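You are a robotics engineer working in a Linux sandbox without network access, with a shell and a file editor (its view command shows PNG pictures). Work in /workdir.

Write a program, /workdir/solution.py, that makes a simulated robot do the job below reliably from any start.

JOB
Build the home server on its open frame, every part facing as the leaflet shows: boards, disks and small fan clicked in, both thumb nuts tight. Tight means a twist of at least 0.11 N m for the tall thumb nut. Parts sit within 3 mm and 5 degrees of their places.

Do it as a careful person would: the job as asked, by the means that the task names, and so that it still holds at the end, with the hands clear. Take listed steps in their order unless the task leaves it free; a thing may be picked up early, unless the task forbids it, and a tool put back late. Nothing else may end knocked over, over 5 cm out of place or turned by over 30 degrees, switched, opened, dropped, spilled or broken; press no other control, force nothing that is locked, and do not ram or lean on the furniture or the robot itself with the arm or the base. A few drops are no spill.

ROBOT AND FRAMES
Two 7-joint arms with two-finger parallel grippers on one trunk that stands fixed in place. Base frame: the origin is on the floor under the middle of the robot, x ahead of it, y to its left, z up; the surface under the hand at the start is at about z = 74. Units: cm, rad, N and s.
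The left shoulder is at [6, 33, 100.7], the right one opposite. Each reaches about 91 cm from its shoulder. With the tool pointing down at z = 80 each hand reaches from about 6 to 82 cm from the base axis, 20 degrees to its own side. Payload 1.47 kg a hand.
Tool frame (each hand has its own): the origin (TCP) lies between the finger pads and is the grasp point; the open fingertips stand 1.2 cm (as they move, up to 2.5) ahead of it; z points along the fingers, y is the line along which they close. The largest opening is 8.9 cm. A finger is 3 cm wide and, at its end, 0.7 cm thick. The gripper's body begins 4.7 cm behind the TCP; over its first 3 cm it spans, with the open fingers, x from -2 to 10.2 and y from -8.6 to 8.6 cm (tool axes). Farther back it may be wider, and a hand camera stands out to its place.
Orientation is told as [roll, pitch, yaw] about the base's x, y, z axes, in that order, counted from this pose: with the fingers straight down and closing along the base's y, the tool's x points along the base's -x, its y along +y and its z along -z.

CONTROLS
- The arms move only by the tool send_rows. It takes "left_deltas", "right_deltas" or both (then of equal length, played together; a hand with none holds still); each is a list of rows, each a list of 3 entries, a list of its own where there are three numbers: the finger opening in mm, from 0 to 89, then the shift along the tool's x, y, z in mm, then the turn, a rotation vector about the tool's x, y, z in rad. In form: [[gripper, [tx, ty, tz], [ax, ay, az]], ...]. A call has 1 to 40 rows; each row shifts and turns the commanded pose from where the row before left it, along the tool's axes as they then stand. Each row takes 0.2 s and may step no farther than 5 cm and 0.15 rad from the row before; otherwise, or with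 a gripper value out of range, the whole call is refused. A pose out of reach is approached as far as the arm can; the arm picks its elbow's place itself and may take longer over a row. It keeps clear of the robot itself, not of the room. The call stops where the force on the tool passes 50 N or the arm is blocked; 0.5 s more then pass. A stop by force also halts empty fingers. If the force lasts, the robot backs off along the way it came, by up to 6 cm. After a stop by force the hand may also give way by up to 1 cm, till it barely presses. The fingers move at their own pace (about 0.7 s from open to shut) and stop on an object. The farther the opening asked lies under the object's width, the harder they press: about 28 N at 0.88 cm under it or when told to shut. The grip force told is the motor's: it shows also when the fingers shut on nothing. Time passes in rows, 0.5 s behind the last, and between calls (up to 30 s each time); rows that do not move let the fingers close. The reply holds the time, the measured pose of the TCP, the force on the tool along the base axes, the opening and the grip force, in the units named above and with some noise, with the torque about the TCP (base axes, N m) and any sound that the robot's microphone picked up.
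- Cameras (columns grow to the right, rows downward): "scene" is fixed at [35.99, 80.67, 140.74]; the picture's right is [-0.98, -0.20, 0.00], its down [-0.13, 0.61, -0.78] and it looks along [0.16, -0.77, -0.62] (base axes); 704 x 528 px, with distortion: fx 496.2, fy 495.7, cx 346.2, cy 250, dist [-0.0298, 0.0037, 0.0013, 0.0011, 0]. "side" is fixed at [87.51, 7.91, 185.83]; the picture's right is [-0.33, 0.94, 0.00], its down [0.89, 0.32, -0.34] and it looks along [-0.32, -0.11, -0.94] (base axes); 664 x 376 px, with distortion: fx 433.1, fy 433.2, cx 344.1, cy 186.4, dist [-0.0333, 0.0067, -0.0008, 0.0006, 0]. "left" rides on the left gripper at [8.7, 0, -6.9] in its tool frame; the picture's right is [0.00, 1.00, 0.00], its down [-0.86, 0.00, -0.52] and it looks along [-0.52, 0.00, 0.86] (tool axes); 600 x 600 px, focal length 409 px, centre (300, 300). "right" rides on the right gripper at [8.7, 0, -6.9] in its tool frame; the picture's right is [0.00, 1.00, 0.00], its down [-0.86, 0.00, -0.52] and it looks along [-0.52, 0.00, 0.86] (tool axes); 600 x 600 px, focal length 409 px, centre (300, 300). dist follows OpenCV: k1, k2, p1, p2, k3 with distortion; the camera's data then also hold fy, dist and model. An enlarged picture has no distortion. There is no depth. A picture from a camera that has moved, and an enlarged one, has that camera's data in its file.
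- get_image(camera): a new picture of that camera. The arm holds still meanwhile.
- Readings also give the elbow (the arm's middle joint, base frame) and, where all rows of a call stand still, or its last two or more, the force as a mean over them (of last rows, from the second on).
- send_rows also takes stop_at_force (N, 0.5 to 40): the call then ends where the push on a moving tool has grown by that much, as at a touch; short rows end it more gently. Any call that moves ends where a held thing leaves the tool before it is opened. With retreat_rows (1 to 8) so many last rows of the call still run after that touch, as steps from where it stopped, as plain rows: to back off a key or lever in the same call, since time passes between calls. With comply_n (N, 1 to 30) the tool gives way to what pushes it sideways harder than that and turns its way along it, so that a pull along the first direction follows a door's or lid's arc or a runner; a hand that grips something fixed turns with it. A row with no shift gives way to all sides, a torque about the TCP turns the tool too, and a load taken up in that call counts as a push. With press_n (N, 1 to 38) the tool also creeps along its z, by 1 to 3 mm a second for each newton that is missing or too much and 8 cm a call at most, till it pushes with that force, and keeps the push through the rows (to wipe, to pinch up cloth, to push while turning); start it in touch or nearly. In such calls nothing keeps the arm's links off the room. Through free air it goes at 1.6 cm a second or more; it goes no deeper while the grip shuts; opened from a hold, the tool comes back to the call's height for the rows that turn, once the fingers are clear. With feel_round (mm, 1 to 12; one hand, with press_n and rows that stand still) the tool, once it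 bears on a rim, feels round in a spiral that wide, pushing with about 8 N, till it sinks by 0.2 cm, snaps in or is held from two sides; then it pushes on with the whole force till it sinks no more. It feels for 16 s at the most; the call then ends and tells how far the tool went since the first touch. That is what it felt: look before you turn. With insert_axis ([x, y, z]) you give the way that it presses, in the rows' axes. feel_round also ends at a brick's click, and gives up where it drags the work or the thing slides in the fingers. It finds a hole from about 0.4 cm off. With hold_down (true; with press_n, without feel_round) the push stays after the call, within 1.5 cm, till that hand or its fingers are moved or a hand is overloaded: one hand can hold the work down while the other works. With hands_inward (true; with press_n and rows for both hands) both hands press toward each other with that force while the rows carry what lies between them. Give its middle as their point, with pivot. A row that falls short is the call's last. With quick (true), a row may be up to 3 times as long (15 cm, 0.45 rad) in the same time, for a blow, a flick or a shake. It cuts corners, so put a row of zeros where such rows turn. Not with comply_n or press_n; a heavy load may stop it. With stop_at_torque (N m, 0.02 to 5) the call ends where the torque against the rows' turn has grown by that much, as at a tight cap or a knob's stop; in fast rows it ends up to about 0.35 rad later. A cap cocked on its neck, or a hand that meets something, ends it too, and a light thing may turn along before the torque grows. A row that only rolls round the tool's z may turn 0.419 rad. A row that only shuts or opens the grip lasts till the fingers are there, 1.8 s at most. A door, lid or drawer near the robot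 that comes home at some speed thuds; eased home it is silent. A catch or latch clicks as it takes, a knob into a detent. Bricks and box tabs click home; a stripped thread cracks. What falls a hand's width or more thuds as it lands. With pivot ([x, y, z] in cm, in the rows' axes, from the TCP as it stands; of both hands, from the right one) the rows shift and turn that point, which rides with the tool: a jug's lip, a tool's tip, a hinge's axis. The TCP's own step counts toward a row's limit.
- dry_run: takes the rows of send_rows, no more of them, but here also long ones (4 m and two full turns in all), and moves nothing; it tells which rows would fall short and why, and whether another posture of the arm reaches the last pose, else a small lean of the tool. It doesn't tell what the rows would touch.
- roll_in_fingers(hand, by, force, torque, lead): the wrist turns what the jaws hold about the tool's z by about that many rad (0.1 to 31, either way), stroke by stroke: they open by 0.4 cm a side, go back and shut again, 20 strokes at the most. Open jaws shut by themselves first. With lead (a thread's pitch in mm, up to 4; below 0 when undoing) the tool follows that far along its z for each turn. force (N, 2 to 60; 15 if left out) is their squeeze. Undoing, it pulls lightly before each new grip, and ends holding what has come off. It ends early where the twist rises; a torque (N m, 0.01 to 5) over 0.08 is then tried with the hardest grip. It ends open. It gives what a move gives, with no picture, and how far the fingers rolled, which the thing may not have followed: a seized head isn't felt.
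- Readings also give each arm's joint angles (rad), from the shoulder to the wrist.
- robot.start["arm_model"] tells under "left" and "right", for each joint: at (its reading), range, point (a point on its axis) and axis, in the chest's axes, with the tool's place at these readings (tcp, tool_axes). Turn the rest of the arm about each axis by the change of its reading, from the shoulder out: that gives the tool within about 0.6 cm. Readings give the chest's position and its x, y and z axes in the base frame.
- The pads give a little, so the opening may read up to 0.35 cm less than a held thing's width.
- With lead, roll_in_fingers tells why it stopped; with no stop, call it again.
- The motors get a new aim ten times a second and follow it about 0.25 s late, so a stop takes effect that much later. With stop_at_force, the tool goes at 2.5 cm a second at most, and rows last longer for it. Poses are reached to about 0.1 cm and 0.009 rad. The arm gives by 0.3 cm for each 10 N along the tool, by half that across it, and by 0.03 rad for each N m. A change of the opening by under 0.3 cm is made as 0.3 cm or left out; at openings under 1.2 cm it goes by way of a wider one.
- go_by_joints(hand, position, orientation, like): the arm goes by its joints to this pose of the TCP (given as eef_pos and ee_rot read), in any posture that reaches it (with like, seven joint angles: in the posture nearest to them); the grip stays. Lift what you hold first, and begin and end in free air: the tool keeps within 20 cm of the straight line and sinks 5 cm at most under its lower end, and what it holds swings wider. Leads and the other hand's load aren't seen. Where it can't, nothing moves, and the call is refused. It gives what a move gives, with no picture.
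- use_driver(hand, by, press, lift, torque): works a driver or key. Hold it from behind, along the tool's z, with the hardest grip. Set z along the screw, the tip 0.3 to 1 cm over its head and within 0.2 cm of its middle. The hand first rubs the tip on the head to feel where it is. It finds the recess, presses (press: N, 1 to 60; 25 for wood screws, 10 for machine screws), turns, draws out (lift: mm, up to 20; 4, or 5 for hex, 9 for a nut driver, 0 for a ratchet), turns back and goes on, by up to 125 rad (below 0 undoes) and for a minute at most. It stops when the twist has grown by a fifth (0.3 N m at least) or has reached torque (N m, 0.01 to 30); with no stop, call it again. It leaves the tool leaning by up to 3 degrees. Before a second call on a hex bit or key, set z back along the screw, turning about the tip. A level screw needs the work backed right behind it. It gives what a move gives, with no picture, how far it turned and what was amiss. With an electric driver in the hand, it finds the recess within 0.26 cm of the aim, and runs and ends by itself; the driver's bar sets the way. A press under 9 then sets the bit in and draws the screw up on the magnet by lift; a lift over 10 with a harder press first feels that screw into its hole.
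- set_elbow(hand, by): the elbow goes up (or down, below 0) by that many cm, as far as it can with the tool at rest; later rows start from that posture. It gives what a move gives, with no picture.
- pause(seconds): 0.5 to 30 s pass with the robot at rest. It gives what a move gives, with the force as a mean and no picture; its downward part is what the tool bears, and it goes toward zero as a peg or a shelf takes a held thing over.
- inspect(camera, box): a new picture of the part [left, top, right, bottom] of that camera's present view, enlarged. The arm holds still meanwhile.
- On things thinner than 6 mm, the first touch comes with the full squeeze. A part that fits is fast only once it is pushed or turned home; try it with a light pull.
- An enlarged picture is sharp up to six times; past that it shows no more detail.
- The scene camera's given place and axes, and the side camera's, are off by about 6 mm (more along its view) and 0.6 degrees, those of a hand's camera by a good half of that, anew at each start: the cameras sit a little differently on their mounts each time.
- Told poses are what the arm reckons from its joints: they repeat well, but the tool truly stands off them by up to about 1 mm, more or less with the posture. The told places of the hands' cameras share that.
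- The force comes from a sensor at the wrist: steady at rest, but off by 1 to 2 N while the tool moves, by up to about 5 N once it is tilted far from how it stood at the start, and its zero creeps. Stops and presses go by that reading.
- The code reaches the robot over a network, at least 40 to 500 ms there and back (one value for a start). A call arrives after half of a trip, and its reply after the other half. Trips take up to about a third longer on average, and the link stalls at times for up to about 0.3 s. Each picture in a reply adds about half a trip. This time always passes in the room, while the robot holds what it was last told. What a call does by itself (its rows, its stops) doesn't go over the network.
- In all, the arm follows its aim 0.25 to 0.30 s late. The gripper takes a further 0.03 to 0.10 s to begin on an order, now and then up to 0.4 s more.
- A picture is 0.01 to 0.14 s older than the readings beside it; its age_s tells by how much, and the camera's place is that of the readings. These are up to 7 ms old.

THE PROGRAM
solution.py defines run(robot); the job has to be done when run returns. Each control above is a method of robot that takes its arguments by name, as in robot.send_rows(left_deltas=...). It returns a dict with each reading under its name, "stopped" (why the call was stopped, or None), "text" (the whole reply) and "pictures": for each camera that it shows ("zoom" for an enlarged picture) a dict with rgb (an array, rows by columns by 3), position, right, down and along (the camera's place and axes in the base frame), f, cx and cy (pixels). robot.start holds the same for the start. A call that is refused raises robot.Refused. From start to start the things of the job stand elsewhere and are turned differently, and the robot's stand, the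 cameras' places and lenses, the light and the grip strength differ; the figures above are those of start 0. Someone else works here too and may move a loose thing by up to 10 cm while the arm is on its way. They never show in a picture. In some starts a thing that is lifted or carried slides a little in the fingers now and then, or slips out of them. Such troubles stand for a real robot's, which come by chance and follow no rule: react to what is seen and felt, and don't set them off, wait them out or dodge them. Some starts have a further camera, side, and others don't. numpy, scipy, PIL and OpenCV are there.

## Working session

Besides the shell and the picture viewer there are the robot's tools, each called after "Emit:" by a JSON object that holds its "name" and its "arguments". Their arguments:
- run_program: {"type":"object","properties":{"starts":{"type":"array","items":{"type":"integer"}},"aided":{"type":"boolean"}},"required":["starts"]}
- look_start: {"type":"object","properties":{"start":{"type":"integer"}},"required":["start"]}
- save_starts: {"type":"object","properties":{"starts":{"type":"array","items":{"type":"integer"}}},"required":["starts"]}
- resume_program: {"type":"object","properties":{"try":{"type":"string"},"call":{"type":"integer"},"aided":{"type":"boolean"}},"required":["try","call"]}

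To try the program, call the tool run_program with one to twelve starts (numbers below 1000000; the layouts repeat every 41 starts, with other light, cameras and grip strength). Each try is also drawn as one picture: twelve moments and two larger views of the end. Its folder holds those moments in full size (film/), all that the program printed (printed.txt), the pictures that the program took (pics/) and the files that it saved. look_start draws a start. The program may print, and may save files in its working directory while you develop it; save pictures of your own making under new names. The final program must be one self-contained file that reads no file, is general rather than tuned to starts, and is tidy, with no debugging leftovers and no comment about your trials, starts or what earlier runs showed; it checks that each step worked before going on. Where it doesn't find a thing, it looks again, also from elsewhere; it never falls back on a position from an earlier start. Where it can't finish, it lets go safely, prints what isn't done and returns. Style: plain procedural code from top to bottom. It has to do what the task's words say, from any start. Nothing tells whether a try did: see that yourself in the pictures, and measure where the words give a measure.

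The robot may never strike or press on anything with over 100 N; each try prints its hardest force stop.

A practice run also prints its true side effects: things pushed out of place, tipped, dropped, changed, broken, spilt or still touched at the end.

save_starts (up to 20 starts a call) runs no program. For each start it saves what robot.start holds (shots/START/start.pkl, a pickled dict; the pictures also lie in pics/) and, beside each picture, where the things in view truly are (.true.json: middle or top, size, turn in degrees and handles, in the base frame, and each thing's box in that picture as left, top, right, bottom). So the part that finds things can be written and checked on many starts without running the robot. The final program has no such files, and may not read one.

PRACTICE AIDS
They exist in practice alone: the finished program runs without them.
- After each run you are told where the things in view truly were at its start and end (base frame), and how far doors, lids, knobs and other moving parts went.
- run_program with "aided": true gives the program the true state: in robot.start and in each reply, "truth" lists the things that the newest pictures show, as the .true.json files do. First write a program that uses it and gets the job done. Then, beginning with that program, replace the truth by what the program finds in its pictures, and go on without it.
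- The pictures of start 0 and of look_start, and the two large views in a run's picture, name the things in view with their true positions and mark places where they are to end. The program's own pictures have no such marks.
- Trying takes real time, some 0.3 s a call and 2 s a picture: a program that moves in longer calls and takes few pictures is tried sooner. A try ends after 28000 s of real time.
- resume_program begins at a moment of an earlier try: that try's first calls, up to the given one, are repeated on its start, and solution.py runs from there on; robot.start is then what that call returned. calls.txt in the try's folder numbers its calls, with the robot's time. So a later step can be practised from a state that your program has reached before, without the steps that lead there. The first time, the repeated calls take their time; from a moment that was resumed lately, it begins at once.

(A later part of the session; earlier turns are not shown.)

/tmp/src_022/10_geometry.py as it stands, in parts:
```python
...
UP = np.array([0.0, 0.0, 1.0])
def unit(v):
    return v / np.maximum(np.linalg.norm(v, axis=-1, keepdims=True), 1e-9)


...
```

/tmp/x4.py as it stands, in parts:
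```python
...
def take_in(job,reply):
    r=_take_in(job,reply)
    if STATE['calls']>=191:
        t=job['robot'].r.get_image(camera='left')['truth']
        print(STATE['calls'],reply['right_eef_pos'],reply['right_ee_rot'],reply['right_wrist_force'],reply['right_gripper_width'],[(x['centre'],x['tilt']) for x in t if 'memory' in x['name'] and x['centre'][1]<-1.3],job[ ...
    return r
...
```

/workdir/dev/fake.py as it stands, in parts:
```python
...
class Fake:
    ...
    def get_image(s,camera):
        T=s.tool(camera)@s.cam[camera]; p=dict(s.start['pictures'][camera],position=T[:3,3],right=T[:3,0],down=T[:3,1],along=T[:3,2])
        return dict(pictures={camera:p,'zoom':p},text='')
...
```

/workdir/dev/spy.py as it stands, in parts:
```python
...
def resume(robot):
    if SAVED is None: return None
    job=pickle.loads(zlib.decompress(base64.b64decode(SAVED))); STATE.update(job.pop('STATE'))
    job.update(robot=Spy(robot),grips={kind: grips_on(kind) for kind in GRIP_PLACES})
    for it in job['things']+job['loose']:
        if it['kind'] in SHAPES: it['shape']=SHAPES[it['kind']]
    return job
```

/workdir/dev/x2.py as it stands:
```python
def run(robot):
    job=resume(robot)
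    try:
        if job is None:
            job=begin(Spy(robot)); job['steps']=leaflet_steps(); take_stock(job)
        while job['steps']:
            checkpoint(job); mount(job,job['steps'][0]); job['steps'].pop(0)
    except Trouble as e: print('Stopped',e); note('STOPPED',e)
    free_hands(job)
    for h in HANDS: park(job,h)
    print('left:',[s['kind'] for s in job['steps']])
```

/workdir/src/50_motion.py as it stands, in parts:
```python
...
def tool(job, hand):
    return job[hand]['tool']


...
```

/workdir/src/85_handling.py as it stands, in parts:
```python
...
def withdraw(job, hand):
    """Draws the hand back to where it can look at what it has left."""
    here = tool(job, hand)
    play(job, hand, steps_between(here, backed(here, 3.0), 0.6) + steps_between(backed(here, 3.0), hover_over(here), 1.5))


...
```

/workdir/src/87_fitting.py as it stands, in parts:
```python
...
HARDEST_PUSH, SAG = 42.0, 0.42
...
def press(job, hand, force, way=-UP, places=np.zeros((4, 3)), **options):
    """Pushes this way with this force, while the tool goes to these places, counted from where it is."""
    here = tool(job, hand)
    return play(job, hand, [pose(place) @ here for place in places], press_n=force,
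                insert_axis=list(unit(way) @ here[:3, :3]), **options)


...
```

```bash
cd /workdir && cat src/50_motion.py; cat dev/build.py; cat /tmp/x4.py; ls runs | tail -20
```

```text
# ---------------------------------------------------------------- moving the arms

HANDS = ('left', 'right')
OPEN = 8.9
CEILING = TABLE + 10.5
HEADROOM = 2.3
WATCHED = np.array([58.0, 5.0, TABLE + 10])


class Trouble(Exception):
    """A step did not go as it should."""


def shun(job, hand, T, why):
    """Gives up a tool pose, which the next plans are to keep away from."""
    job[hand]['shunned'].append(T)
    raise Trouble(why)


def other_hand(hand):
    return HANDS[hand == 'left']


def tool(job, hand):
    return job[hand]['tool']


def tool_is_at(job, hand, T):
    job[hand]['tool'] = T
    if job[hand]['held']:
        put_at(job[hand]['held'], T @ job[hand]['in hand'])


def joints_of(job, hand):
    return np.array(job['now'][hand + '_joint angles'])


def opening_of(job, hand):
    return job['now'][hand + '_gripper_width']


def force_on(job, hand):
    return np.array(job['now'][hand + '_wrist_force'])


def hear(job, reply):
    heard = ' '.join(line for line in reply['text'].lower().split('\n') if line.startswith('heard'))
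    job['clicks'] += 'snap' in heard or 'click' in heard
    return reply


def take_in(job, reply):
    """Notes a reply's readings and sounds, and moves held things along with the hands."""
    job['now'].update(reply)
    hear(job, reply)
    for hand in HANDS:
        axes = Rotation.from_euler('xyz', reply[hand + '_ee_rot']).as_matrix() @ TOOL_DOWN
        tool_is_at(job, hand, pose(reply[hand + '_eef_pos'], axes))
    for hand in HANDS:
        arm, lost = job[hand], 'left the tool' in str(reply['stopped'])
        if arm['held'] and (lost or opening_of(job, hand) < (arm['width'] + arm['asked']) / 2):
            kind, arm['held'] = arm['held']['kind'], None
            raise Trouble('the %s slipped out of the fingers' % kind)
    return reply


def hand_as_thing(job, hand, swell=0.0):
    return thing('hand', tool(job, hand), hand_shape(opening_of(job, hand), swell))


def obstacles(job, hand):
    """All that this hand, with what it holds, must keep clear of."""
    return without(job['things'], job[hand]['held']) + job['bounds'] + [hand_as_thing(job, other_hand(hand))]


def hazards(job, hand):
    """The room that the pads, the parts not yet found and the loose things may fill if someone has moved them."""
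    whole_table = (job['table'][0] - 5, 200), 200
    solids = box('unknown', *whole_table, (0, TABLE + 1.6))
    for item in without(job['loose'], job[hand]['held']):
        (back, right, _), (front, left, top) = corners_of(item).min(0), corners_of(item).max(0)
        if among(item, job['things']):
            solids += box('unknown', (back - 10, front + 10), (right - 10, left + 10), (0, top))
        else:
            solids += box('unknown', *whole_table, (0, TABLE + 2 * item['shape']['half'][2]))
    return [thing('hazards', shift(0, 0, -1.0), shape(solids))] if job[hand]['held'] else []


def room_for(job, hand, poses, things):
    """The gap between the things and the hand with its load, for each pose."""
    arm, poses = job[hand], np.asarray(poses)
    gaps = clearance(hand_shape(opening_of(job, hand)), poses, things)
    if arm['held']:
        gaps = np.minimum(gaps, clearance(arm['held']['shape'], poses @ arm['in hand'], things))
    return gaps


def steps_between(start, goal, step):
    distance, angle = difference(start, goal)
    count = int(np.ceil(max(distance / step, angle / min(0.14, 0.04 * step + 0.02), 1e-6)))
    return [blend(start, goal, (k + 1) / count) for k in range(count)]


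def play(job, hand, poses, **options):
    """Sends one row for each pose, beginning where the tool is now."""
    before, rows = tool(job, hand), []
    for after in poses:
        change, before = inverse(before) @ after, after
        rows.append([10 * job[hand]['asked'], list(10 * change[:3, 3]), list(rotation_vector(change))])
    for first in range(0, len(rows), 40):
        reply = take_in(job, job['robot'].send_rows(**{hand + '_deltas': rows[first:first + 40]}, **options))
        if reply['stopped']:
            break
    return reply


def move(job, hand, *goals, step=3.0, **options):
    """Goes straight from goal to goal, by 'step' cm in each row."""
    poses = [tool(job, hand)]
    for goal in goals:
        poses += steps_between(poses[-1], goal, step)
    return play(job, hand, poses[1:], **options)


def set_fingers(job, hand, opening):
    if abs(opening - job[hand]['asked']) > 0.05:
        job[hand]['asked'] = float(np.clip(opening, 0, OPEN))
        play(job, hand, [tool(job, hand)])
    return opening_of(job, hand)


def swing(job, hand, goal, like):
    """Goes by the joints into this posture or, where the robot refuses that, by rows along the same way."""
    angles = Rotation.from_matrix(goal[:3, :3] @ TOOL_DOWN).as_euler('xyz')
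    try:
        return take_in(job, job['robot'].go_by_joints(hand=hand, position=list(goal[:3, 3]), orientation=list(angles),
                                                      like=list(like)))
    except job['robot'].Refused:
        return move(job, hand, *forward(job[hand]['model'], np.linspace(joints_of(job, hand), like, 8)[1:-1])[0], goal)


def lifted(job, hand, T, extra):
    """A pose over the given one from which the hand and its load pass over everything on the table."""
    arm = job[hand]
    points = corners(hand_shape(opening_of(job, hand)))
    if arm['held']:
        points = np.vstack([points, apply(arm['in hand'], corners(arm['held']['shape']))])
    T = raised(T, max(CEILING + extra - apply(T, points)[:, 2].min(), 0))
    inward = unit((arm['model']['points'][0] - T[:3, 3]) * [1, 1, 0])
    options = np.array([shift(*inward * distance) @ T for distance in (0, 1, 2, 3.5, 5, 8, 12, 18, -4, -8)])
    joints, reached = postures(arm['model'], options)
    best = np.argmax(reached & (room_for(job, hand, options, job['bounds']) > 1.5))
    return options[best], joints[best]


def is_high_enough(job, hand, poses):
    """For each pose, whether the hand can carry its load along there."""
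    roomy = room_for(job, hand, poses, obstacles(job, hand) + hazards(job, hand)) > HEADROOM
    return roomy & (wrist_places(poses)[:, 2] > LOWEST_WRIST)


def low_route(job, hand, goal, joints):
    """A swing through these postures, brought as low as the things under it allow, or None if that is not clear."""
    model, here, drops = job[hand]['model'], tool(job, hand), np.arange(0.5, 14, 0.5)
    path = forward(model, joints)[0]
    free = is_high_enough(job, hand, np.vstack([raised(path, -drop) for drop in drops])).reshape(len(drops), -1)
    least = path[:, 2, 3] - 0.5 * np.cumprod(free, 0).sum(0)
    levels = np.maximum([least[max(k - 6, 0):k + 7].max() for k in range(0, 25, 6)], [here[2, 3], 0, 0, 0, goal[2, 3]])
    poses = [raised(T, level - T[2, 3]) for T, level in zip(path[::6], levels)]
    joints, reached = postures(model, poses, joints[::6])
    path = forward(model, np.linspace(joints[:-1], joints[1:], 7).reshape(-1, 7))[0]
    gaps = room_for(job, hand, [here, *steps_between(here, poses[0], 1.0), *path, *steps_between(poses[-1], goal, 1.0)],
                    obstacles(job, hand))
    note('low', job[hand]['held']['kind'], levels - TABLE, reached.all(), round(gaps.min(), 1), gaps[[0, -1]], 'sag', round(path[:, 2, 3].min() - levels.min(), 1)) #D
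    return (poses[0], joints[1:], poses[-1]) if reached.all() and gaps.min() > min(gaps[0], gaps[-1], 1.9) - 0.2 else None


def route(job, hand, goal):
    """Poses over the start and over the goal, and postures between them, such that the swing is clear
    and a held part stays low over the table as far as it can."""
    model, here, share = job[hand]['model'], tool(job, hand), np.linspace(0, 1, 25)[:, None]
    cover = thing('cover', np.eye(4), shape(box('unknown', (job['table'][0] - 5, 200), 200, (0, CEILING - 1.5))))
    edge = min(job['table'][0] + 6, here[0, 3] - 1, goal[0, 3] - 1) if job[hand]['held'] else -np.inf
    least, best = np.inf, None
    for extra in (0, 3, 7, 12, 18):
        (leave, _), (arrive, last) = lifted(job, hand, here, extra), lifted(job, hand, goal, extra)
        first = postures(model, [leave], joints_of(job, hand))[0][0]
        for order, (rise, fold) in enumerate([(0, 0), (0.3, 0.24), (0.6, 0.48), (0.1, -0.2), (0.25, -0.2), (0.2, -0.5)]):
            joints = first + share * (last - first) + np.sin(np.pi * share) * [0, -rise, 0, fold, 0, fold / 4, 0]
            path, points, _ = forward(model, joints)
            gaps = wall_gaps(model, points)
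            cost = extra + 0.4 * order + 2 * max(edge - path[:, 0, 3].min(), 0) + min(strain(joints)[12], 5)
            if (cost < least and gaps.min() > min(gaps[0], 0) - 1.0
                    and room_for(job, hand, path, obstacles(job, hand) + [cover]).min() > 0.3):
                stops = [8, 16, 24] if rise else [12, 24] if abs(last - first)[0] > 1 else [24]
                least, best = cost, (leave, joints, stops, arrive)
        if least < extra + 3:
            break
    leave, joints, stops, arrive = best or shun(job, hand, goal, 'there is no clear way for the %s arm' % hand)
    return job[hand]['held'] and low_route(job, hand, goal, joints) or (leave, joints[stops], arrive)


def go(job, hand, goal):
    """Brings the tool to a pose in free air: straight if it is near, else over the things on the table."""
    arm, here = job[hand], tool(job, hand)
    near = np.abs(postures(arm['model'], [goal])[0][0] - joints_of(job, hand)).max() < 0.7
    if near and room_for(job, hand, steps_between(here, goal, 1.0), obstacles(job, hand) + hazards(job, hand)).min() > 1.0:
        reply = move(job, hand, goal)
    else:
        leave, joints, arrive = route(job, hand, goal)
        if difference(here, leave)[0] > 0.3:
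            move(job, hand, leave)
        for T, like in zip([*forward(arm['model'], joints)[0][:-1], arrive], joints):
            reply = swing(job, hand, T, like)
            if difference(tool(job, hand), T)[0] > 3.0 and reply['stopped']:
                shun(job, hand, goal, 'the %s arm was held up (%s)' % (hand, reply['stopped']))
        if difference(arrive, goal)[0] > 0.3:
            reply = move(job, hand, goal)
    if difference(tool(job, hand), goal)[0] > 1.5:
        shun(job, hand, goal, 'the %s arm did not get through (%s)' % (hand, reply['stopped']))


def resting_place(job, hand):
    """The tool pose of a folded arm, whose camera watches the middle of the table from beside its shoulder."""
    sight = WATCHED - job[hand]['model']['points'][0] - [12, 9 if hand == 'left' else -9, 16]
    return aimed(job, hand, WATCHED, np.linalg.norm(sight), np.arctan2(sight[1], sight[0]), np.arccos(-unit(sight)[2]))


def park(job, hand):
    """Folds an empty arm up, out of the other's way."""
    if not job[hand]['held'] and difference(tool(job, hand), resting_place(job, hand))[0] > 2:
        go(job, hand, resting_place(job, hand))
        set_fingers(job, hand, OPEN)


def travel(job, hand, goal):
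    park(job, other_hand(hand))
    go(job, hand, goal)
#!/usr/bin/env python3
# usage: build.py [tail files | checkpoint.pkl ...]  -> /workdir/solution.py ; no arguments: the final program
import glob,sys,base64,zlib
s=''.join(open(f).read() for f in sorted(glob.glob('/workdir/src/*.py')))
if len(sys.argv)==1: s=''.join(l for l in s.splitlines(True) if not l.rstrip().endswith('#D'))
else: s+='\n\n'+open('/workdir/dev/spy.py').read()
for f in sys.argv[1:]:
    if f.endswith('.pkl'): s+='\nSAVED=%r\n'%base64.b64encode(zlib.compress(open(f,'rb').read()))
    elif f!='dev': s+='\n\n'+open(f).read()
open('/workdir/solution.py','w').write(s); compile(s,'solution.py','exec'); print(len(s.splitlines()),'lines')
_take_in=take_in
def take_in(job,reply):
    r=_take_in(job,reply)
    if STATE['calls']>=191:
        t=job['robot'].r.get_image(camera='left')['truth']
        print(STATE['calls'],reply['right_eef_pos'],reply['right_ee_rot'],reply['right_wrist_force'],reply['right_gripper_width'],[(x['centre'],x['tilt']) for x in t if 'memory' in x['name'] and x['centre'][1]<-1.3],job['clicks'])
    return r
ATTEMPTS=1
def run(robot):
    job=resume(robot)
    try: mount(job,job['steps'][0])
    except Trouble as e: print(e)
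021_start35
021_start36
021_start37
021_start38
021_start39
021_start40
022_start32
022_start34
022_start36
022_start38
022_start40
023_start40
024_start32
024_start40
024_start51
024_start54
024_start69
024_start73
025_start40
026_start40
```

```bash
cd /workdir && cat dev/spy.py; ls runs/024_start40 runs/025_start40 runs/026_start40 | head -80; sed -n 195,215p runs/024_start40/calls.txt | cut -c1-200; grep -n "pressed\|tip\|TROUBLE" runs/024_start40/log.txt | head -40 | cut -c1-200
```

```text
import pickle,base64,zlib,time
np.set_printoptions(precision=2,suppress=True,linewidth=250)
STATE=dict(calls=0,t=0,snaps=0)
def note(*a):
    with open('log.txt','a') as f: print('%d %.0f'%(STATE['calls'],STATE['t']),*a,file=f)
def told_pose(item):
    T=item['T']; return '%s yaw %.1f tilt %.1f'%(middle_of(item),np.degrees(np.arctan2(T[1,0],T[0,0])),np.degrees(np.arccos(np.clip(T[2,2],-1,1))))
def told_change(A,B):
    return '(%.2f %.2f %.2f | %.1f %.1f %.1f)'%(*(B[:3,3]-A[:3,3]),*np.degrees(rotation_vector(B@inverse(A))))
def snap(job,name,view,items):
    im=view['rgb'].copy()
    for it in items:
        L=outline(view,it,job['things'])
        if len(L['points'])<1: continue
        o,s=find_edges(view,L,0.1)
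        ok=(s*(np.abs(o)<2*(0.6/L['scale']+0.008)[:,None]+0.02)).max(1)>0.12
        for p,k in zip(L['pixels'],ok): cv2.circle(im,(int((p[0]-.5)*16),int((p[1]-.5)*16)),18,(0,255,0) if k else (255,0,255),-1,cv2.LINE_AA,4)
    cv2.imwrite('s%03d_%s.jpg'%(STATE['calls'],name.replace(' ','_')),im[...,::-1])
    keep=lambda t:dict(kind=t['kind'],T=t['T'])
    pickle.dump(dict(view=dict({k:view[k] for k in('T','f','centre','hand')},png=cv2.imencode('.png',view['rgb'])[1]),tools={h:(tool(job,h),opening_of(job,h)) for h in HANDS},items=[keep(t) for t in items],things=[keep(t) for t in job['things']]),open('v%03d.pkl'%STATE['calls'],'wb'))
def keep_views(job,views,suspect):
    keep=lambda t:dict(kind=t['kind'],T=t['T'])
    V=[dict({k:v[k] for k in('T','f','centre','hand')},png=cv2.imencode('.png',v['rgb'])[1],hands=v['hands']) for v in views]
    pickle.dump(dict(views=V,job={k:v for k,v in job.items() if k not in('robot','grips','now')},suspect=suspect),open('w%03d.pkl'%STATE['calls'],'wb'))
class Spy:
    def __init__(s,r): s.r=r; s.start=r.start; s.Refused=r.Refused
    def __getattr__(s,name):
        def call(**k):
            STATE['calls']+=1
            try: rep=getattr(s.r,name)(**k)
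            except s.Refused as e: note('REFUSED',name,e); STATE['calls']-=1; raise
            STATE['t']=rep.get('time',STATE['t'])
            extra=[l for l in rep['text'].split('\n') if not l.startswith(('time','left_','right_','chest'))]
            h=k.get('hand') or k.get('camera') or ('left' if 'left_deltas' in k else 'right')
            with open('calls.log','a') as f: print(STATE['calls'],STATE['t'],name,h,{a:(len(b) if a.endswith('deltas') else np.round(b,2).tolist() if not isinstance(b,str) else b) for a,b in k.items() if a not in('hand','camera','like')},*[rep.get(h+x) for x in('_eef_pos','_wrist_force','_moment','_gripper_width')],rep.get('stopped'),'|',' / '.join(extra),file=f)
            return rep
        return call
def checkpoint(job):
    pickle.dump(dict({k:v for k,v in job.items() if k not in('robot','grips')},now={k:v for k,v in job['now'].items() if k not in('pictures','truth')},STATE=STATE),open('c%03d.pkl'%STATE['calls'],'wb')); note('CHECKPOINT')
SAVED=None
def resume(robot):
    if SAVED is None: return None
    job=pickle.loads(zlib.decompress(base64.b64decode(SAVED))); STATE.update(job.pop('STATE'))
    job.update(robot=Spy(robot),grips={kind: grips_on(kind) for kind in GRIP_PLACES})
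    for it in job['things']+job['loose']:
        if it['kind'] in SHAPES: it['shape']=SHAPES[it['kind']]
    return job
runs/024_start40:
c066.pkl
c102.pkl
c130.pkl
c172.pkl
c619.pkl
calls.log
calls.txt
film
film.png
log.txt
pics
printed.txt
s068_see_board.jpg
s074_hold_board.jpg
s077_seat_board.jpg
s078_side_board.jpg
s080_seat_board.jpg
s081_side_board.jpg
s1012_see_cooler.jpg
s1018_hold_cooler.jpg
s106_see_processor.jpg
s1090_see_cooler.jpg
s1095_hold_cooler.jpg
s111_hold_processor.jpg
s1170_see_cooler.jpg
s1176_hold_cooler.jpg
s119_seat_processor.jpg
s120_side_processor.jpg
s122_seat_processor.jpg
s123_side_processor.jpg
s130_in_processor.jpg
s135_see_memory.jpg
s139_hold_memory.jpg
s147_seat_memory.jpg
s148_side_memory.jpg
s150_seat_memory.jpg
s151_side_memory.jpg
s175_see_memory.jpg
s179_hold_memory.jpg
s187_seat_memory.jpg
s188_side_memory.jpg
s190_seat_memory.jpg
s191_side_memory.jpg
s265_see_memory.jpg
s269_hold_memory.jpg
s283_see_memory.jpg
s346_see_memory.jpg
s350_hold_memory.jpg
s417_see_memory.jpg
s421_hold_memory.jpg
s432_see_memory.jpg
s434_see_memory.jpg
s447_seat_memory.jpg
s448_side_memory.jpg
s450_seat_memory.jpg
s451_side_memory.jpg
s527_see_memory.jpg
s532_hold_memory.jpg
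s535_seat_memory.jpg
s536_side_memory.jpg
s538_seat_memory.jpg
s539_side_memory.jpg
s610_see_memory.jpg
s614_hold_memory.jpg
s624_see_cooler.jpg
s630_hold_cooler.jpg
s702_see_cooler.jpg
s708_hold_cooler.jpg
s783_see_cooler.jpg
s787_hold_cooler.jpg
s862_see_cooler.jpg
s867_hold_cooler.jpg
s938_see_cooler.jpg
s942_hold_cooler.jpg
solution.py
v068.pkl
v074.pkl
v077.pkl
v078.pkl
195 360.3 s send_rows
196 362.7 s send_rows
197 363.9 s send_rows
198 365.3 s send_rows
199 367.0 s send_rows
200 368.0 s send_rows
201 370.7 s send_rows
202 372.3 s send_rows
203 373.9 s send_rows
204 375.5 s send_rows
205 377.1 s send_rows
206 378.7 s send_rows
207 380.4 s send_rows
208 381.9 s send_rows
209 383.6 s send_rows
210 385.7 s send_rows
211 390.0 s send_rows
212 392.6 s send_rows
213 395.6 s go_by_joints
214 397.2 s send_rows
215 400.3 s go_by_joints
35:95 197 tip (0.00 -0.02 0.13 | -0.0 0.1 0.0) [-0.4  0.7  0.6] [ 0.   -0.26 -0.97]
36:96 198 pressed [-0.04  0.04 -0.02] [0.3 0.2 3.7] 0
37:97 200 pressed [-0.04  0.03 -0.04] [-0.5  1.   9.6] 0
38:98 202 pressed [-0.04  0.03 -0.05] [-1.3  0.2 14. ] 0
39:99 203 pressed [-0.03  0.04 -0.08] [-2.1  0.7 18.7] 0
40:100 205 pressed [-0.1   0.03 -0.14] [-0.6 -0.5 22.2] 1
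79:162 303 tip (0.04 0.05 0.17 | -0.1 -0.1 0.1) [-0.3  0.7  0.8] [ 0.26  0.   -0.97]
80:163 304 pressed [-0.11 -0.05  0.  ] [-0.1  0.7  5.6] 0
81:164 306 pressed [-0.06 -0.07 -0.02] [-0.1  0.4  9.4] 0
82:165 308 pressed [-0.06 -0.08 -0.03] [-0.3  0.3 13.7] 0
83:166 309 pressed [-0.08 -0.04 -0.03] [-0.2 -0.2 17.8] 0
84:167 311 pressed [-0.08 -0.11 -0.04] [ 0.2  0.  21.6] 0
85:168 313 pressed [-0.09 -0.06 -0.04] [-0.3 -0.4 26.5] 0
86:169 314 pressed [-0.1  -0.05 -0.05] [-1.4 -1.  30.8] 0
87:170 316 pressed [-0.16  0.   -0.13] [-2.2 -1.2 34.5] 1
105:201 371 tip (0.11 0.05 0.16 | -0.4 0.1 -0.2) [-0.1  0.5  0.9] [ 0.26  0.   -0.97]
106:202 372 pressed [-0.14 -0.04 -0.03] [0.  0.9 5.2] 0
107:203 374 pressed [-0.06 -0.02 -0.01] [-0.2  0.4  9. ] 0
108:204 376 pressed [-0.05 -0.02 -0.02] [-0.8  0.3 14. ] 0
109:205 377 pressed [-0.08 -0.01 -0.03] [ 0.4  1.2 17.9] 0
110:206 379 pressed [-0.11  0.06 -0.05] [ 0.3  1.3 21.7] 0
111:207 380 pressed [-0.13  0.06 -0.07] [-0.3  1.8 25.8] 0
112:208 382 pressed [-0.13  0.09 -0.09] [-1.4  2.2 30.8] 0
113:209 384 pressed [-0.14  0.09 -0.1 ] [-2.4  2.4 34. ] 0
114:212 393 TROUBLE memory the memory did not click
143:288 546 TROUBLE memory the fingers did not shut properly on the memory
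205:461 898 tip (0.02 0.11 0.16 | -0.2 -0.0 -0.0) [-0.2  0.5  1. ] [ 0.26  0.   -0.97]
206:462 900 pressed [-0.04 -0.14 -0.06] [-0.1  0.5  5.3] 0
207:463 901 pressed [-0.13 -0.04 -0.02] [0.2 0.4 9.2] 0
208:464 903 pressed [-0.1  -0.06 -0.04] [ 0.1  0.6 13.2] 0
209:465 904 pressed [-0.07  0.04 -0.08] [-1.3  0.4 18.7] 0
210:466 906 pressed [-0.09  0.17 -0.09] [-0.8  1.5 22.1] 0
211:467 908 pressed [-0.11  0.07 -0.1 ] [-1.3  1.8 26.9] 0
212:468 909 pressed [-0.13  0.04 -0.11] [ 0.2  2.6 30.3] 0
213:469 911 pressed [-0.15  0.02 -0.18] [-1.   1.8 34.2] 0
214:472 920 TROUBLE memory the memory did not click
246:549 1078 tip (0.05 0.06 0.17 | 0.2 -0.0 0.3) [0.  0.2 1. ] [ 0.26  0.   -0.97]
247:550 1080 pressed [-0.15 -0.06  0.  ] [0.  0.5 4.5] 0
248:551 1082 pressed [-0.06 -0.05 -0.06] [0.  0.2 9. ] 0
249:552 1083 pressed [-0.11 -0.01 -0.06] [ 0.   0.2 13.6] 0
```

```bash
cd /workdir && cat runs/025_start40/printed.txt | cut -c1-220 | head -50
```

```text
193 [68.26, -2.43, 81.77] [0.003, 0.003, -3.128] [-0.6, 0.5, -0.2] 0.67 [([69.6, -2.5, 78.5], 0)] 0
194 [68.23, -2.62, 82.02] [0.003, 0.005, -3.128] [-0.5, 0.7, -0.7] 0.67 [([69.5, -2.6, 78.7], 0)] 0
195 [68.2, -2.55, 80.96] [0.003, 0.005, -3.128] [-0.5, 0.6, 0.2] 0.67 [([69.5, -2.6, 77.7], 0)] 0
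196 [68.26, -2.53, 80.97] [-0.003, 0.007, -3.129] [-2.9, -0.5, 9.0] 0.7 [([69.6, -2.5, 77.7], 0)] 0
197 [68.29, -2.63, 80.97] [-0.002, 0.007, -3.131] [-0.1, -1.7, -0.1] 1.66 [([69.6, -2.5, 77.7], 0)] 0
198 [68.07, -2.64, 87.16] [0.002, 0.0, -3.131] [-0.6, 0.3, -0.1] 1.66 [([69.6, -2.5, 77.7], 0)] 0
199 [68.08, -2.65, 87.16] [0.002, 0.0, -3.131] [-0.5, 0.3, 0.0] 0.0 [([69.6, -2.5, 77.7], 0)] 0
200 [70.5, -2.51, 84.51] [-0.002, 0.262, -3.133] [-0.2, 0.6, -0.1] 0.0 [([69.6, -2.5, 77.7], 0)] 0
201 [70.4, -2.54, 82.9] [0.0, 0.262, -3.133] [-0.2, 0.5, 0.1] 0.0 [([69.6, -2.5, 77.7], 0)] 0
202 [70.49, -2.5, 82.17] [0.0, 0.262, -3.133] [-0.3, 0.5, 0.9] 0.0 [([69.6, -2.5, 77.7], 1)] 0
203 [70.44, -2.53, 82.15] [-0.004, 0.267, -3.133] [-0.1, 0.5, 4.9] 0.0 [([69.6, -2.5, 77.7], 0)] 0
204 [70.39, -2.53, 82.13] [-0.005, 0.27, -3.126] [0.1, 0.6, 9.2] 0.0 [([69.6, -2.5, 77.7], 0)] 0
205 [70.4, -2.55, 82.12] [-0.007, 0.274, -3.126] [0.0, 0.6, 13.3] 0.0 [([69.6, -2.5, 77.7], 0)] 0
206 [70.37, -2.54, 82.12] [-0.01, 0.279, -3.128] [-0.1, 0.6, 17.0] 0.0 [([69.5, -2.5, 77.7], 0)] 0
207 [70.4, -2.49, 82.11] [-0.014, 0.283, -3.128] [-0.5, 0.4, 22.0] 0.0 [([69.6, -2.5, 77.7], 1)] 0
208 [70.38, -2.51, 82.1] [-0.016, 0.288, -3.128] [0.2, 0.7, 25.9] 0.0 [([69.6, -2.5, 77.7], 1)] 0
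209 [70.35, -2.3, 82.06] [-0.023, 0.292, -3.128] [-1.5, 2.2, 30.4] 0.0 [([69.6, -2.4, 77.7], 7)] 0
210 [70.34, -2.39, 82.06] [-0.025, 0.295, -3.128] [-1.0, 2.8, 33.3] 0.0 [([69.6, -2.4, 77.6], 7)] 0
211 [70.32, -2.35, 82.06] [-0.026, 0.293, -3.128] [-1.5, 0.6, 3.1] 0.0 [([69.5, -2.4, 77.6], 6)] 0
212 [70.21, -2.46, 82.09] [-0.056, 0.342, -3.136] [-1.2, 0.8, 2.5] 0.0 [([69.5, -2.4, 77.6], 6)] 0
213 [68.9, -2.9, 88.69] [-0.056, 0.344, -3.136] [-0.1, 0.7, -0.2] 0.0 [([69.5, -2.4, 77.6], 7)] 0
Mishap: the memory did not click.
the memory could not be fitted
```

```bash
cd /workdir && sed -n 200,213p runs/024_start40/calls.log | cut -c1-260; cat > /tmp/x5.py <<'EOF'
def run(robot):
    job=resume(robot)
    hand='right'; job[hand]['asked']=0; job['clicks']=0
    def show(tag):
        t=robot.get_image(camera='left')['truth']; r=job['now']
        print(tag,r['right_eef_pos'],r['right_ee_rot'],r['right_wrist_force'],r['right_gripper_width'],[(x['centre'],x['tilt']) for x in t if 'memory' in x['name'] and x['centre'][1]<-1.3],job['clicks'])
    take_in(job,robot.start); show('start')
    start=tool(job,hand)[:3,3]
    way = SAG * unit((job[hand]['model']['points'][0] - start) * [1, 1, 0]) - UP
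    for force, radius in [(38, 0), (10, 0.4), (10, 0.8)]:
        if not job['clicks'] and np.linalg.norm(tool(job, hand)[:3, 3] - start) < 0.7:
            circle = [radius * np.array([np.cos(angle), np.sin(angle), 0]) for angle in np.linspace(0, 2 * np.pi, 13)]
            r=press(job, hand, force, way, [np.zeros(3)] * 3 + circle + [np.zeros(3)] * 2)
            show('circled %s %s %s'%(force,radius,r['stopped']))
    withdraw(job,hand); show('end')
EOF
python3 dev/build.py /tmp/x5.py runs/024_start40/c172.pkl
```

```text
200 368.0 send_rows right {'right_deltas': 1, 'stop_at_force': 8} [70.4, -2.51, 82.94] [-0.1, 0.6, 0.1] [-0.09, -0.03, -0.04] 0.0 None | right joints allow a turn about the tool's z of: [2.967, -4.014]
201 370.7 send_rows right {'right_deltas': 10, 'stop_at_force': 4} [70.53, -2.48, 82.18] [-0.1, 0.5, 0.9] [-0.08, -0.03, -0.05] 0.0 stopped in row 9 (right hand): the force on the tool changed by as much as was asked; the commanded pose now lies on the row's l
202 372.3 send_rows right {'right_deltas': 4} [70.39, -2.52, 82.15] [0.0, 0.9, 5.2] [-0.08, -0.02, -0.05] 0.0 None | right joints allow a turn about the tool's z of: [2.967, -4.014]
203 373.9 send_rows right {'right_deltas': 4} [70.47, -2.5, 82.17] [-0.2, 0.4, 9.0] [-0.08, 0.0, -0.04] 0.0 None | right joints allow a turn about the tool's z of: [2.967, -4.014]
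204 375.5 send_rows right {'right_deltas': 4} [70.48, -2.5, 82.16] [-0.8, 0.3, 14.0] [-0.09, 0.06, -0.04] 0.0 None | right joints allow a turn about the tool's z of: [2.967, -4.014]
205 377.1 send_rows right {'right_deltas': 4} [70.45, -2.49, 82.15] [0.4, 1.2, 17.9] [-0.05, 0.06, -0.05] 0.0 None | right joints allow a turn about the tool's z of: [2.967, -4.014]
206 378.7 send_rows right {'right_deltas': 4} [70.42, -2.42, 82.13] [0.3, 1.3, 21.7] [-0.06, 0.12, -0.06] 0.0 None | right joints allow a turn about the tool's z of: [2.967, -4.014]
207 380.4 send_rows right {'right_deltas': 4} [70.4, -2.42, 82.11] [-0.3, 1.8, 25.8] [-0.04, 0.19, -0.06] 0.0 None | right joints allow a turn about the tool's z of: [2.967, -4.014]
208 381.9 send_rows right {'right_deltas': 4} [70.4, -2.39, 82.09] [-1.4, 2.2, 30.8] [-0.05, 0.21, -0.08] 0.0 None | right joints allow a turn about the tool's z of: [2.967, -4.014]
209 383.6 send_rows right {'right_deltas': 4} [70.39, -2.39, 82.08] [-2.4, 2.4, 34.0] [-0.02, 0.25, -0.09] 0.0 None | right joints allow a turn about the tool's z of: [2.967, -4.014]
210 385.7 send_rows right {'right_deltas': 4} [70.37, -2.37, 82.05] [-2.3, 0.6, 4.0] [-0.14, 0.0, -0.06] 0.0 stopped in row 4 (right hand): the arm was blocked; the commanded pose is now the measured one | right joints allow a turn about the tool's z of: [2.96
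211 390.0 send_rows right {'right_deltas': 15, 'press_n': 38, 'insert_axis': [-0.6, 0.18, 0.78]} [70.26, -2.47, 82.1] [-1.5, 1.2, 2.7] [-0.14, 0.01, -0.08] 0.0 stopped in row 15 (right hand): the arm was blocked; the commanded pose is now the measured one | ri
212 392.6 send_rows right {'right_deltas': 8} [68.97, -2.81, 88.7] [-0.2, 0.8, 0.0] [-0.12, -0.06, -0.07] 0.0 None | right joints allow a turn about the tool's z of: [2.967, -4.014] / stops so far: 2
213 395.6 go_by_joints right {'position': [25.1, -33.71, 115.25], 'orientation': [0.0, -0.54, 0.87]} [25.1, -33.7, 115.27] [0.2, 0.8, 0.1] [-0.1, -0.02, -0.06] 0.0 None | stops so far: 2
2261 lines
```

Emit:
{"name": "resume_program", "arguments": {"try": "024_start40", "call": 210, "aided": true}}

```text
start 40: the program ran to its end; ended at 400 s after 7 calls; force stops 0; side effects: none; picture: runs/027_start40/film.png
truly, at the start (base frame, cm): open computer frame middle [70.5, -0.4, 75.7], turned -89.0 degrees; processor middle [53.3, 11.4, 75.3], turned -75.0 degrees; copper cooler middle [51.8, 37.4, 75.8], turned 78.0 degrees; large case fan middle [67.8, -33.0, 78.0], turned -101.0 degrees; large case fan middle [87.5, -28.3, 78.0], turned -83.0 degrees; power supply middle [75.6, -23.4, 78.1], turned 98.0 degrees; motherboard middle [69.9, 34.0, 77.1], turned -95.0 degrees; small orange fan middle [65.4, 42.7, 74.7], turned -137.0 degrees; tall thumb nut middle [53.9, 46.9, 74.8], turned -109.0 degrees; tall thumb nut middle [46.3, -12.1, 74.8], turned 169.0 degrees; red memory stick middle [51.5, -27.2, 76.3], turned -78.0 degrees; blue disk middle [54.1, -39.5, 78.1], turned -78.0 degrees; red memory stick middle [52.4, -31.3, 76.3], turned -78.0 degrees; blue disk middle [55.0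, -43.6, 78.1], turned -78.0 degrees; network card middle [77.9, -35.9, 74.7], turned 79.0 degrees; slotted parts holder middle [53.2, -35.4, 75.2], turned -78.0 degrees
truly, at the end (base frame, cm): open computer frame middle [70.5, -0.4, 75.7], turned -89.0 degrees; processor middle [70.4, 5.4, 76.5], turned -90.0 degrees; copper cooler middle [51.8, 37.4, 75.8], turned 78.0 degrees; large case fan middle [67.8, -33.0, 78.0], turned -101.0 degrees; large case fan middle [87.5, -28.3, 78.0], turned -83.0 degrees; power supply middle [75.6, -23.4, 78.1], turned 98.0 degrees; motherboard middle [68.3, 4.5, 77.3], turned -89.0 degrees; small orange fan middle [65.4, 42.7, 74.7], turned -137.0 degrees; tall thumb nut middle [53.9, 46.9, 74.8], turned -109.0 degrees; tall thumb nut middle [46.3, -12.1, 74.8], turned 169.0 degrees; red memory stick middle [69.5, -0.2, 77.6], turned 91.0 degrees; blue disk middle [54.1, -39.5, 78.1], turned -78.0 degrees; red memory stick middle [69.5, -2.6, 77.6], turned -89.0 degrees; blue disk middle [55.0, -43.6, 78.1], turned -78.0 degrees; network card middle [77.9, -35.9, 74.7], turned 79.0 degrees; black foam pad middle [53.3, 11.4, 74.5], turned -75.0 degrees
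start [70.36, -2.37, 82.06] [-0.023, 0.29, -3.133] [-2.3, 0.6, 4.0] 0.0 [([69.6, -2.4, 77.6], 6)] 0
circled 38 0 stopped in row 18 (right hand): the arm was blocked; the commanded pose is now the measured one [70.27, -2.54, 82.11] [-0.052, 0.342, -3.14] [-1.5, 0.9, 2.4] 0.0 [([69.5, -2.4, 77.6], 6)] 0
circled 10 0.4 None [70.33, -2.76, 82.09] [-0.057, 0.352, 3.14] [-0.9, -1.1, 12.0] 0.0 [([69.5, -2.6, 77.6], 0)] 1
end [68.65, -3.07, 87.79] [-0.052, 0.345, 3.142] [-0.1, 0.7, -0.1] 0.0 [([69.5, -2.6, 77.6], 0)] 1
```

```bash
cd /workdir && python3 dev/build.py dev/x2.py && timeout 300 python3 dev/f1.py 24 2>&1 | tail -8 | cut -c1-250; python3 dev/build.py; grep -n "#D\|note(\|snap(\|STATE" solution.py | head; awk 'length>125' solution.py | wc -l; python3 - <<'EOF'
import ast,re
s=open('/workdir/solution.py').read()
t=ast.parse(s)
names=[]
for n in t.body:
    if isinstance(n,(ast.FunctionDef,ast.ClassDef)): names.append(n.name)
    elif isinstance(n,ast.Assign):
        for x in ast.walk(n.targets[0]):
            if isinstance(x,ast.Name): names.append(x.id)
    elif isinstance(n,(ast.Import,ast.ImportFrom)):
        names+= [a.asname or a.name for a in n.names]
for n in names:
    if len(re.findall(r'\b'+n+r'\b',s))<2: print('unused',n)
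import builtins,symtable
def walk(tb):
    for sy in tb.get_symbols():
        if sy.is_global() and sy.is_referenced() and sy.get_name() not in names and not hasattr(builtins,sy.get_name()): print('undefined',tb.get_name(),sy.get_name())
        if tb.get_type()=='function' and sy.is_local() and not sy.is_referenced() and not sy.get_name().startswith(('_','.')) and not any(sy.get_name() in [z.get_name() for z in c.get_symbols()] for c in tb.get_children()): print('unused local',tb.get_name(),sy.get_name())
    for c in tb.get_children(): walk(c)
walk(symtable.symtable(s,'s','exec'))
EOF
cp -r src /tmp/src_028
```

```text
2255 lines
347 458 low disk [17.44 18.19 18.19 18.19 17.42] True 2.6 [3. 3.] sag -0.0
376 497 low disk [17.03 17.73 17.73 17.77 17.77] True 2.1 [3.  2.1] sag 0.0
407 539 low power supply [18.96 21.5  21.5  21.12 14.5 ] True 2.7 [3. 3.] sag -0.0
428 571 low power supply [17.21 17.53 17.65 17.72 17.72] True 2.3 [3.   2.35] sag -0.0
454 606 low large fan [19.48 19.63 19.63 17.43 14.29] True 2.8 [3.   2.93] sag 0.0
476 636 low large fan [11.48 11.48 14.02 18.39 18.39] True 2.0 [3. 2.] sag -0.0
492 657 SEATED large fan 1.0 99 (0.00 0.00 0.00 | 0.0 0.0 -0.0)
left: []
2154 lines
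0
unused run
undefined top x
undefined top y
undefined top stud
undefined top way
unused local edge_samples corner
unused local without some
unused local evidence where
unused local guesses views
unused local strange_places usual
unused local strange_places strange
unused local settled lowest
unused local tumbled things
unused local tumbled about
unused local look_alikes T
unused local look_alikes half
unused local look_alikes middle
unused local lifted inward
unused local low_route least
unused local vantages target
unused local vantages distance
unused local vantages slant
unused local ways_to_bring job
unused local ways_to_bring item
unused local ways_to_bring poses
unused local meeting facing
unused local hand_overs form
unused local goals_of job
unused local survey_views aside
unused local survey_views side
unused local bear_down radius
unused local slides ends
unused local slides grips
```

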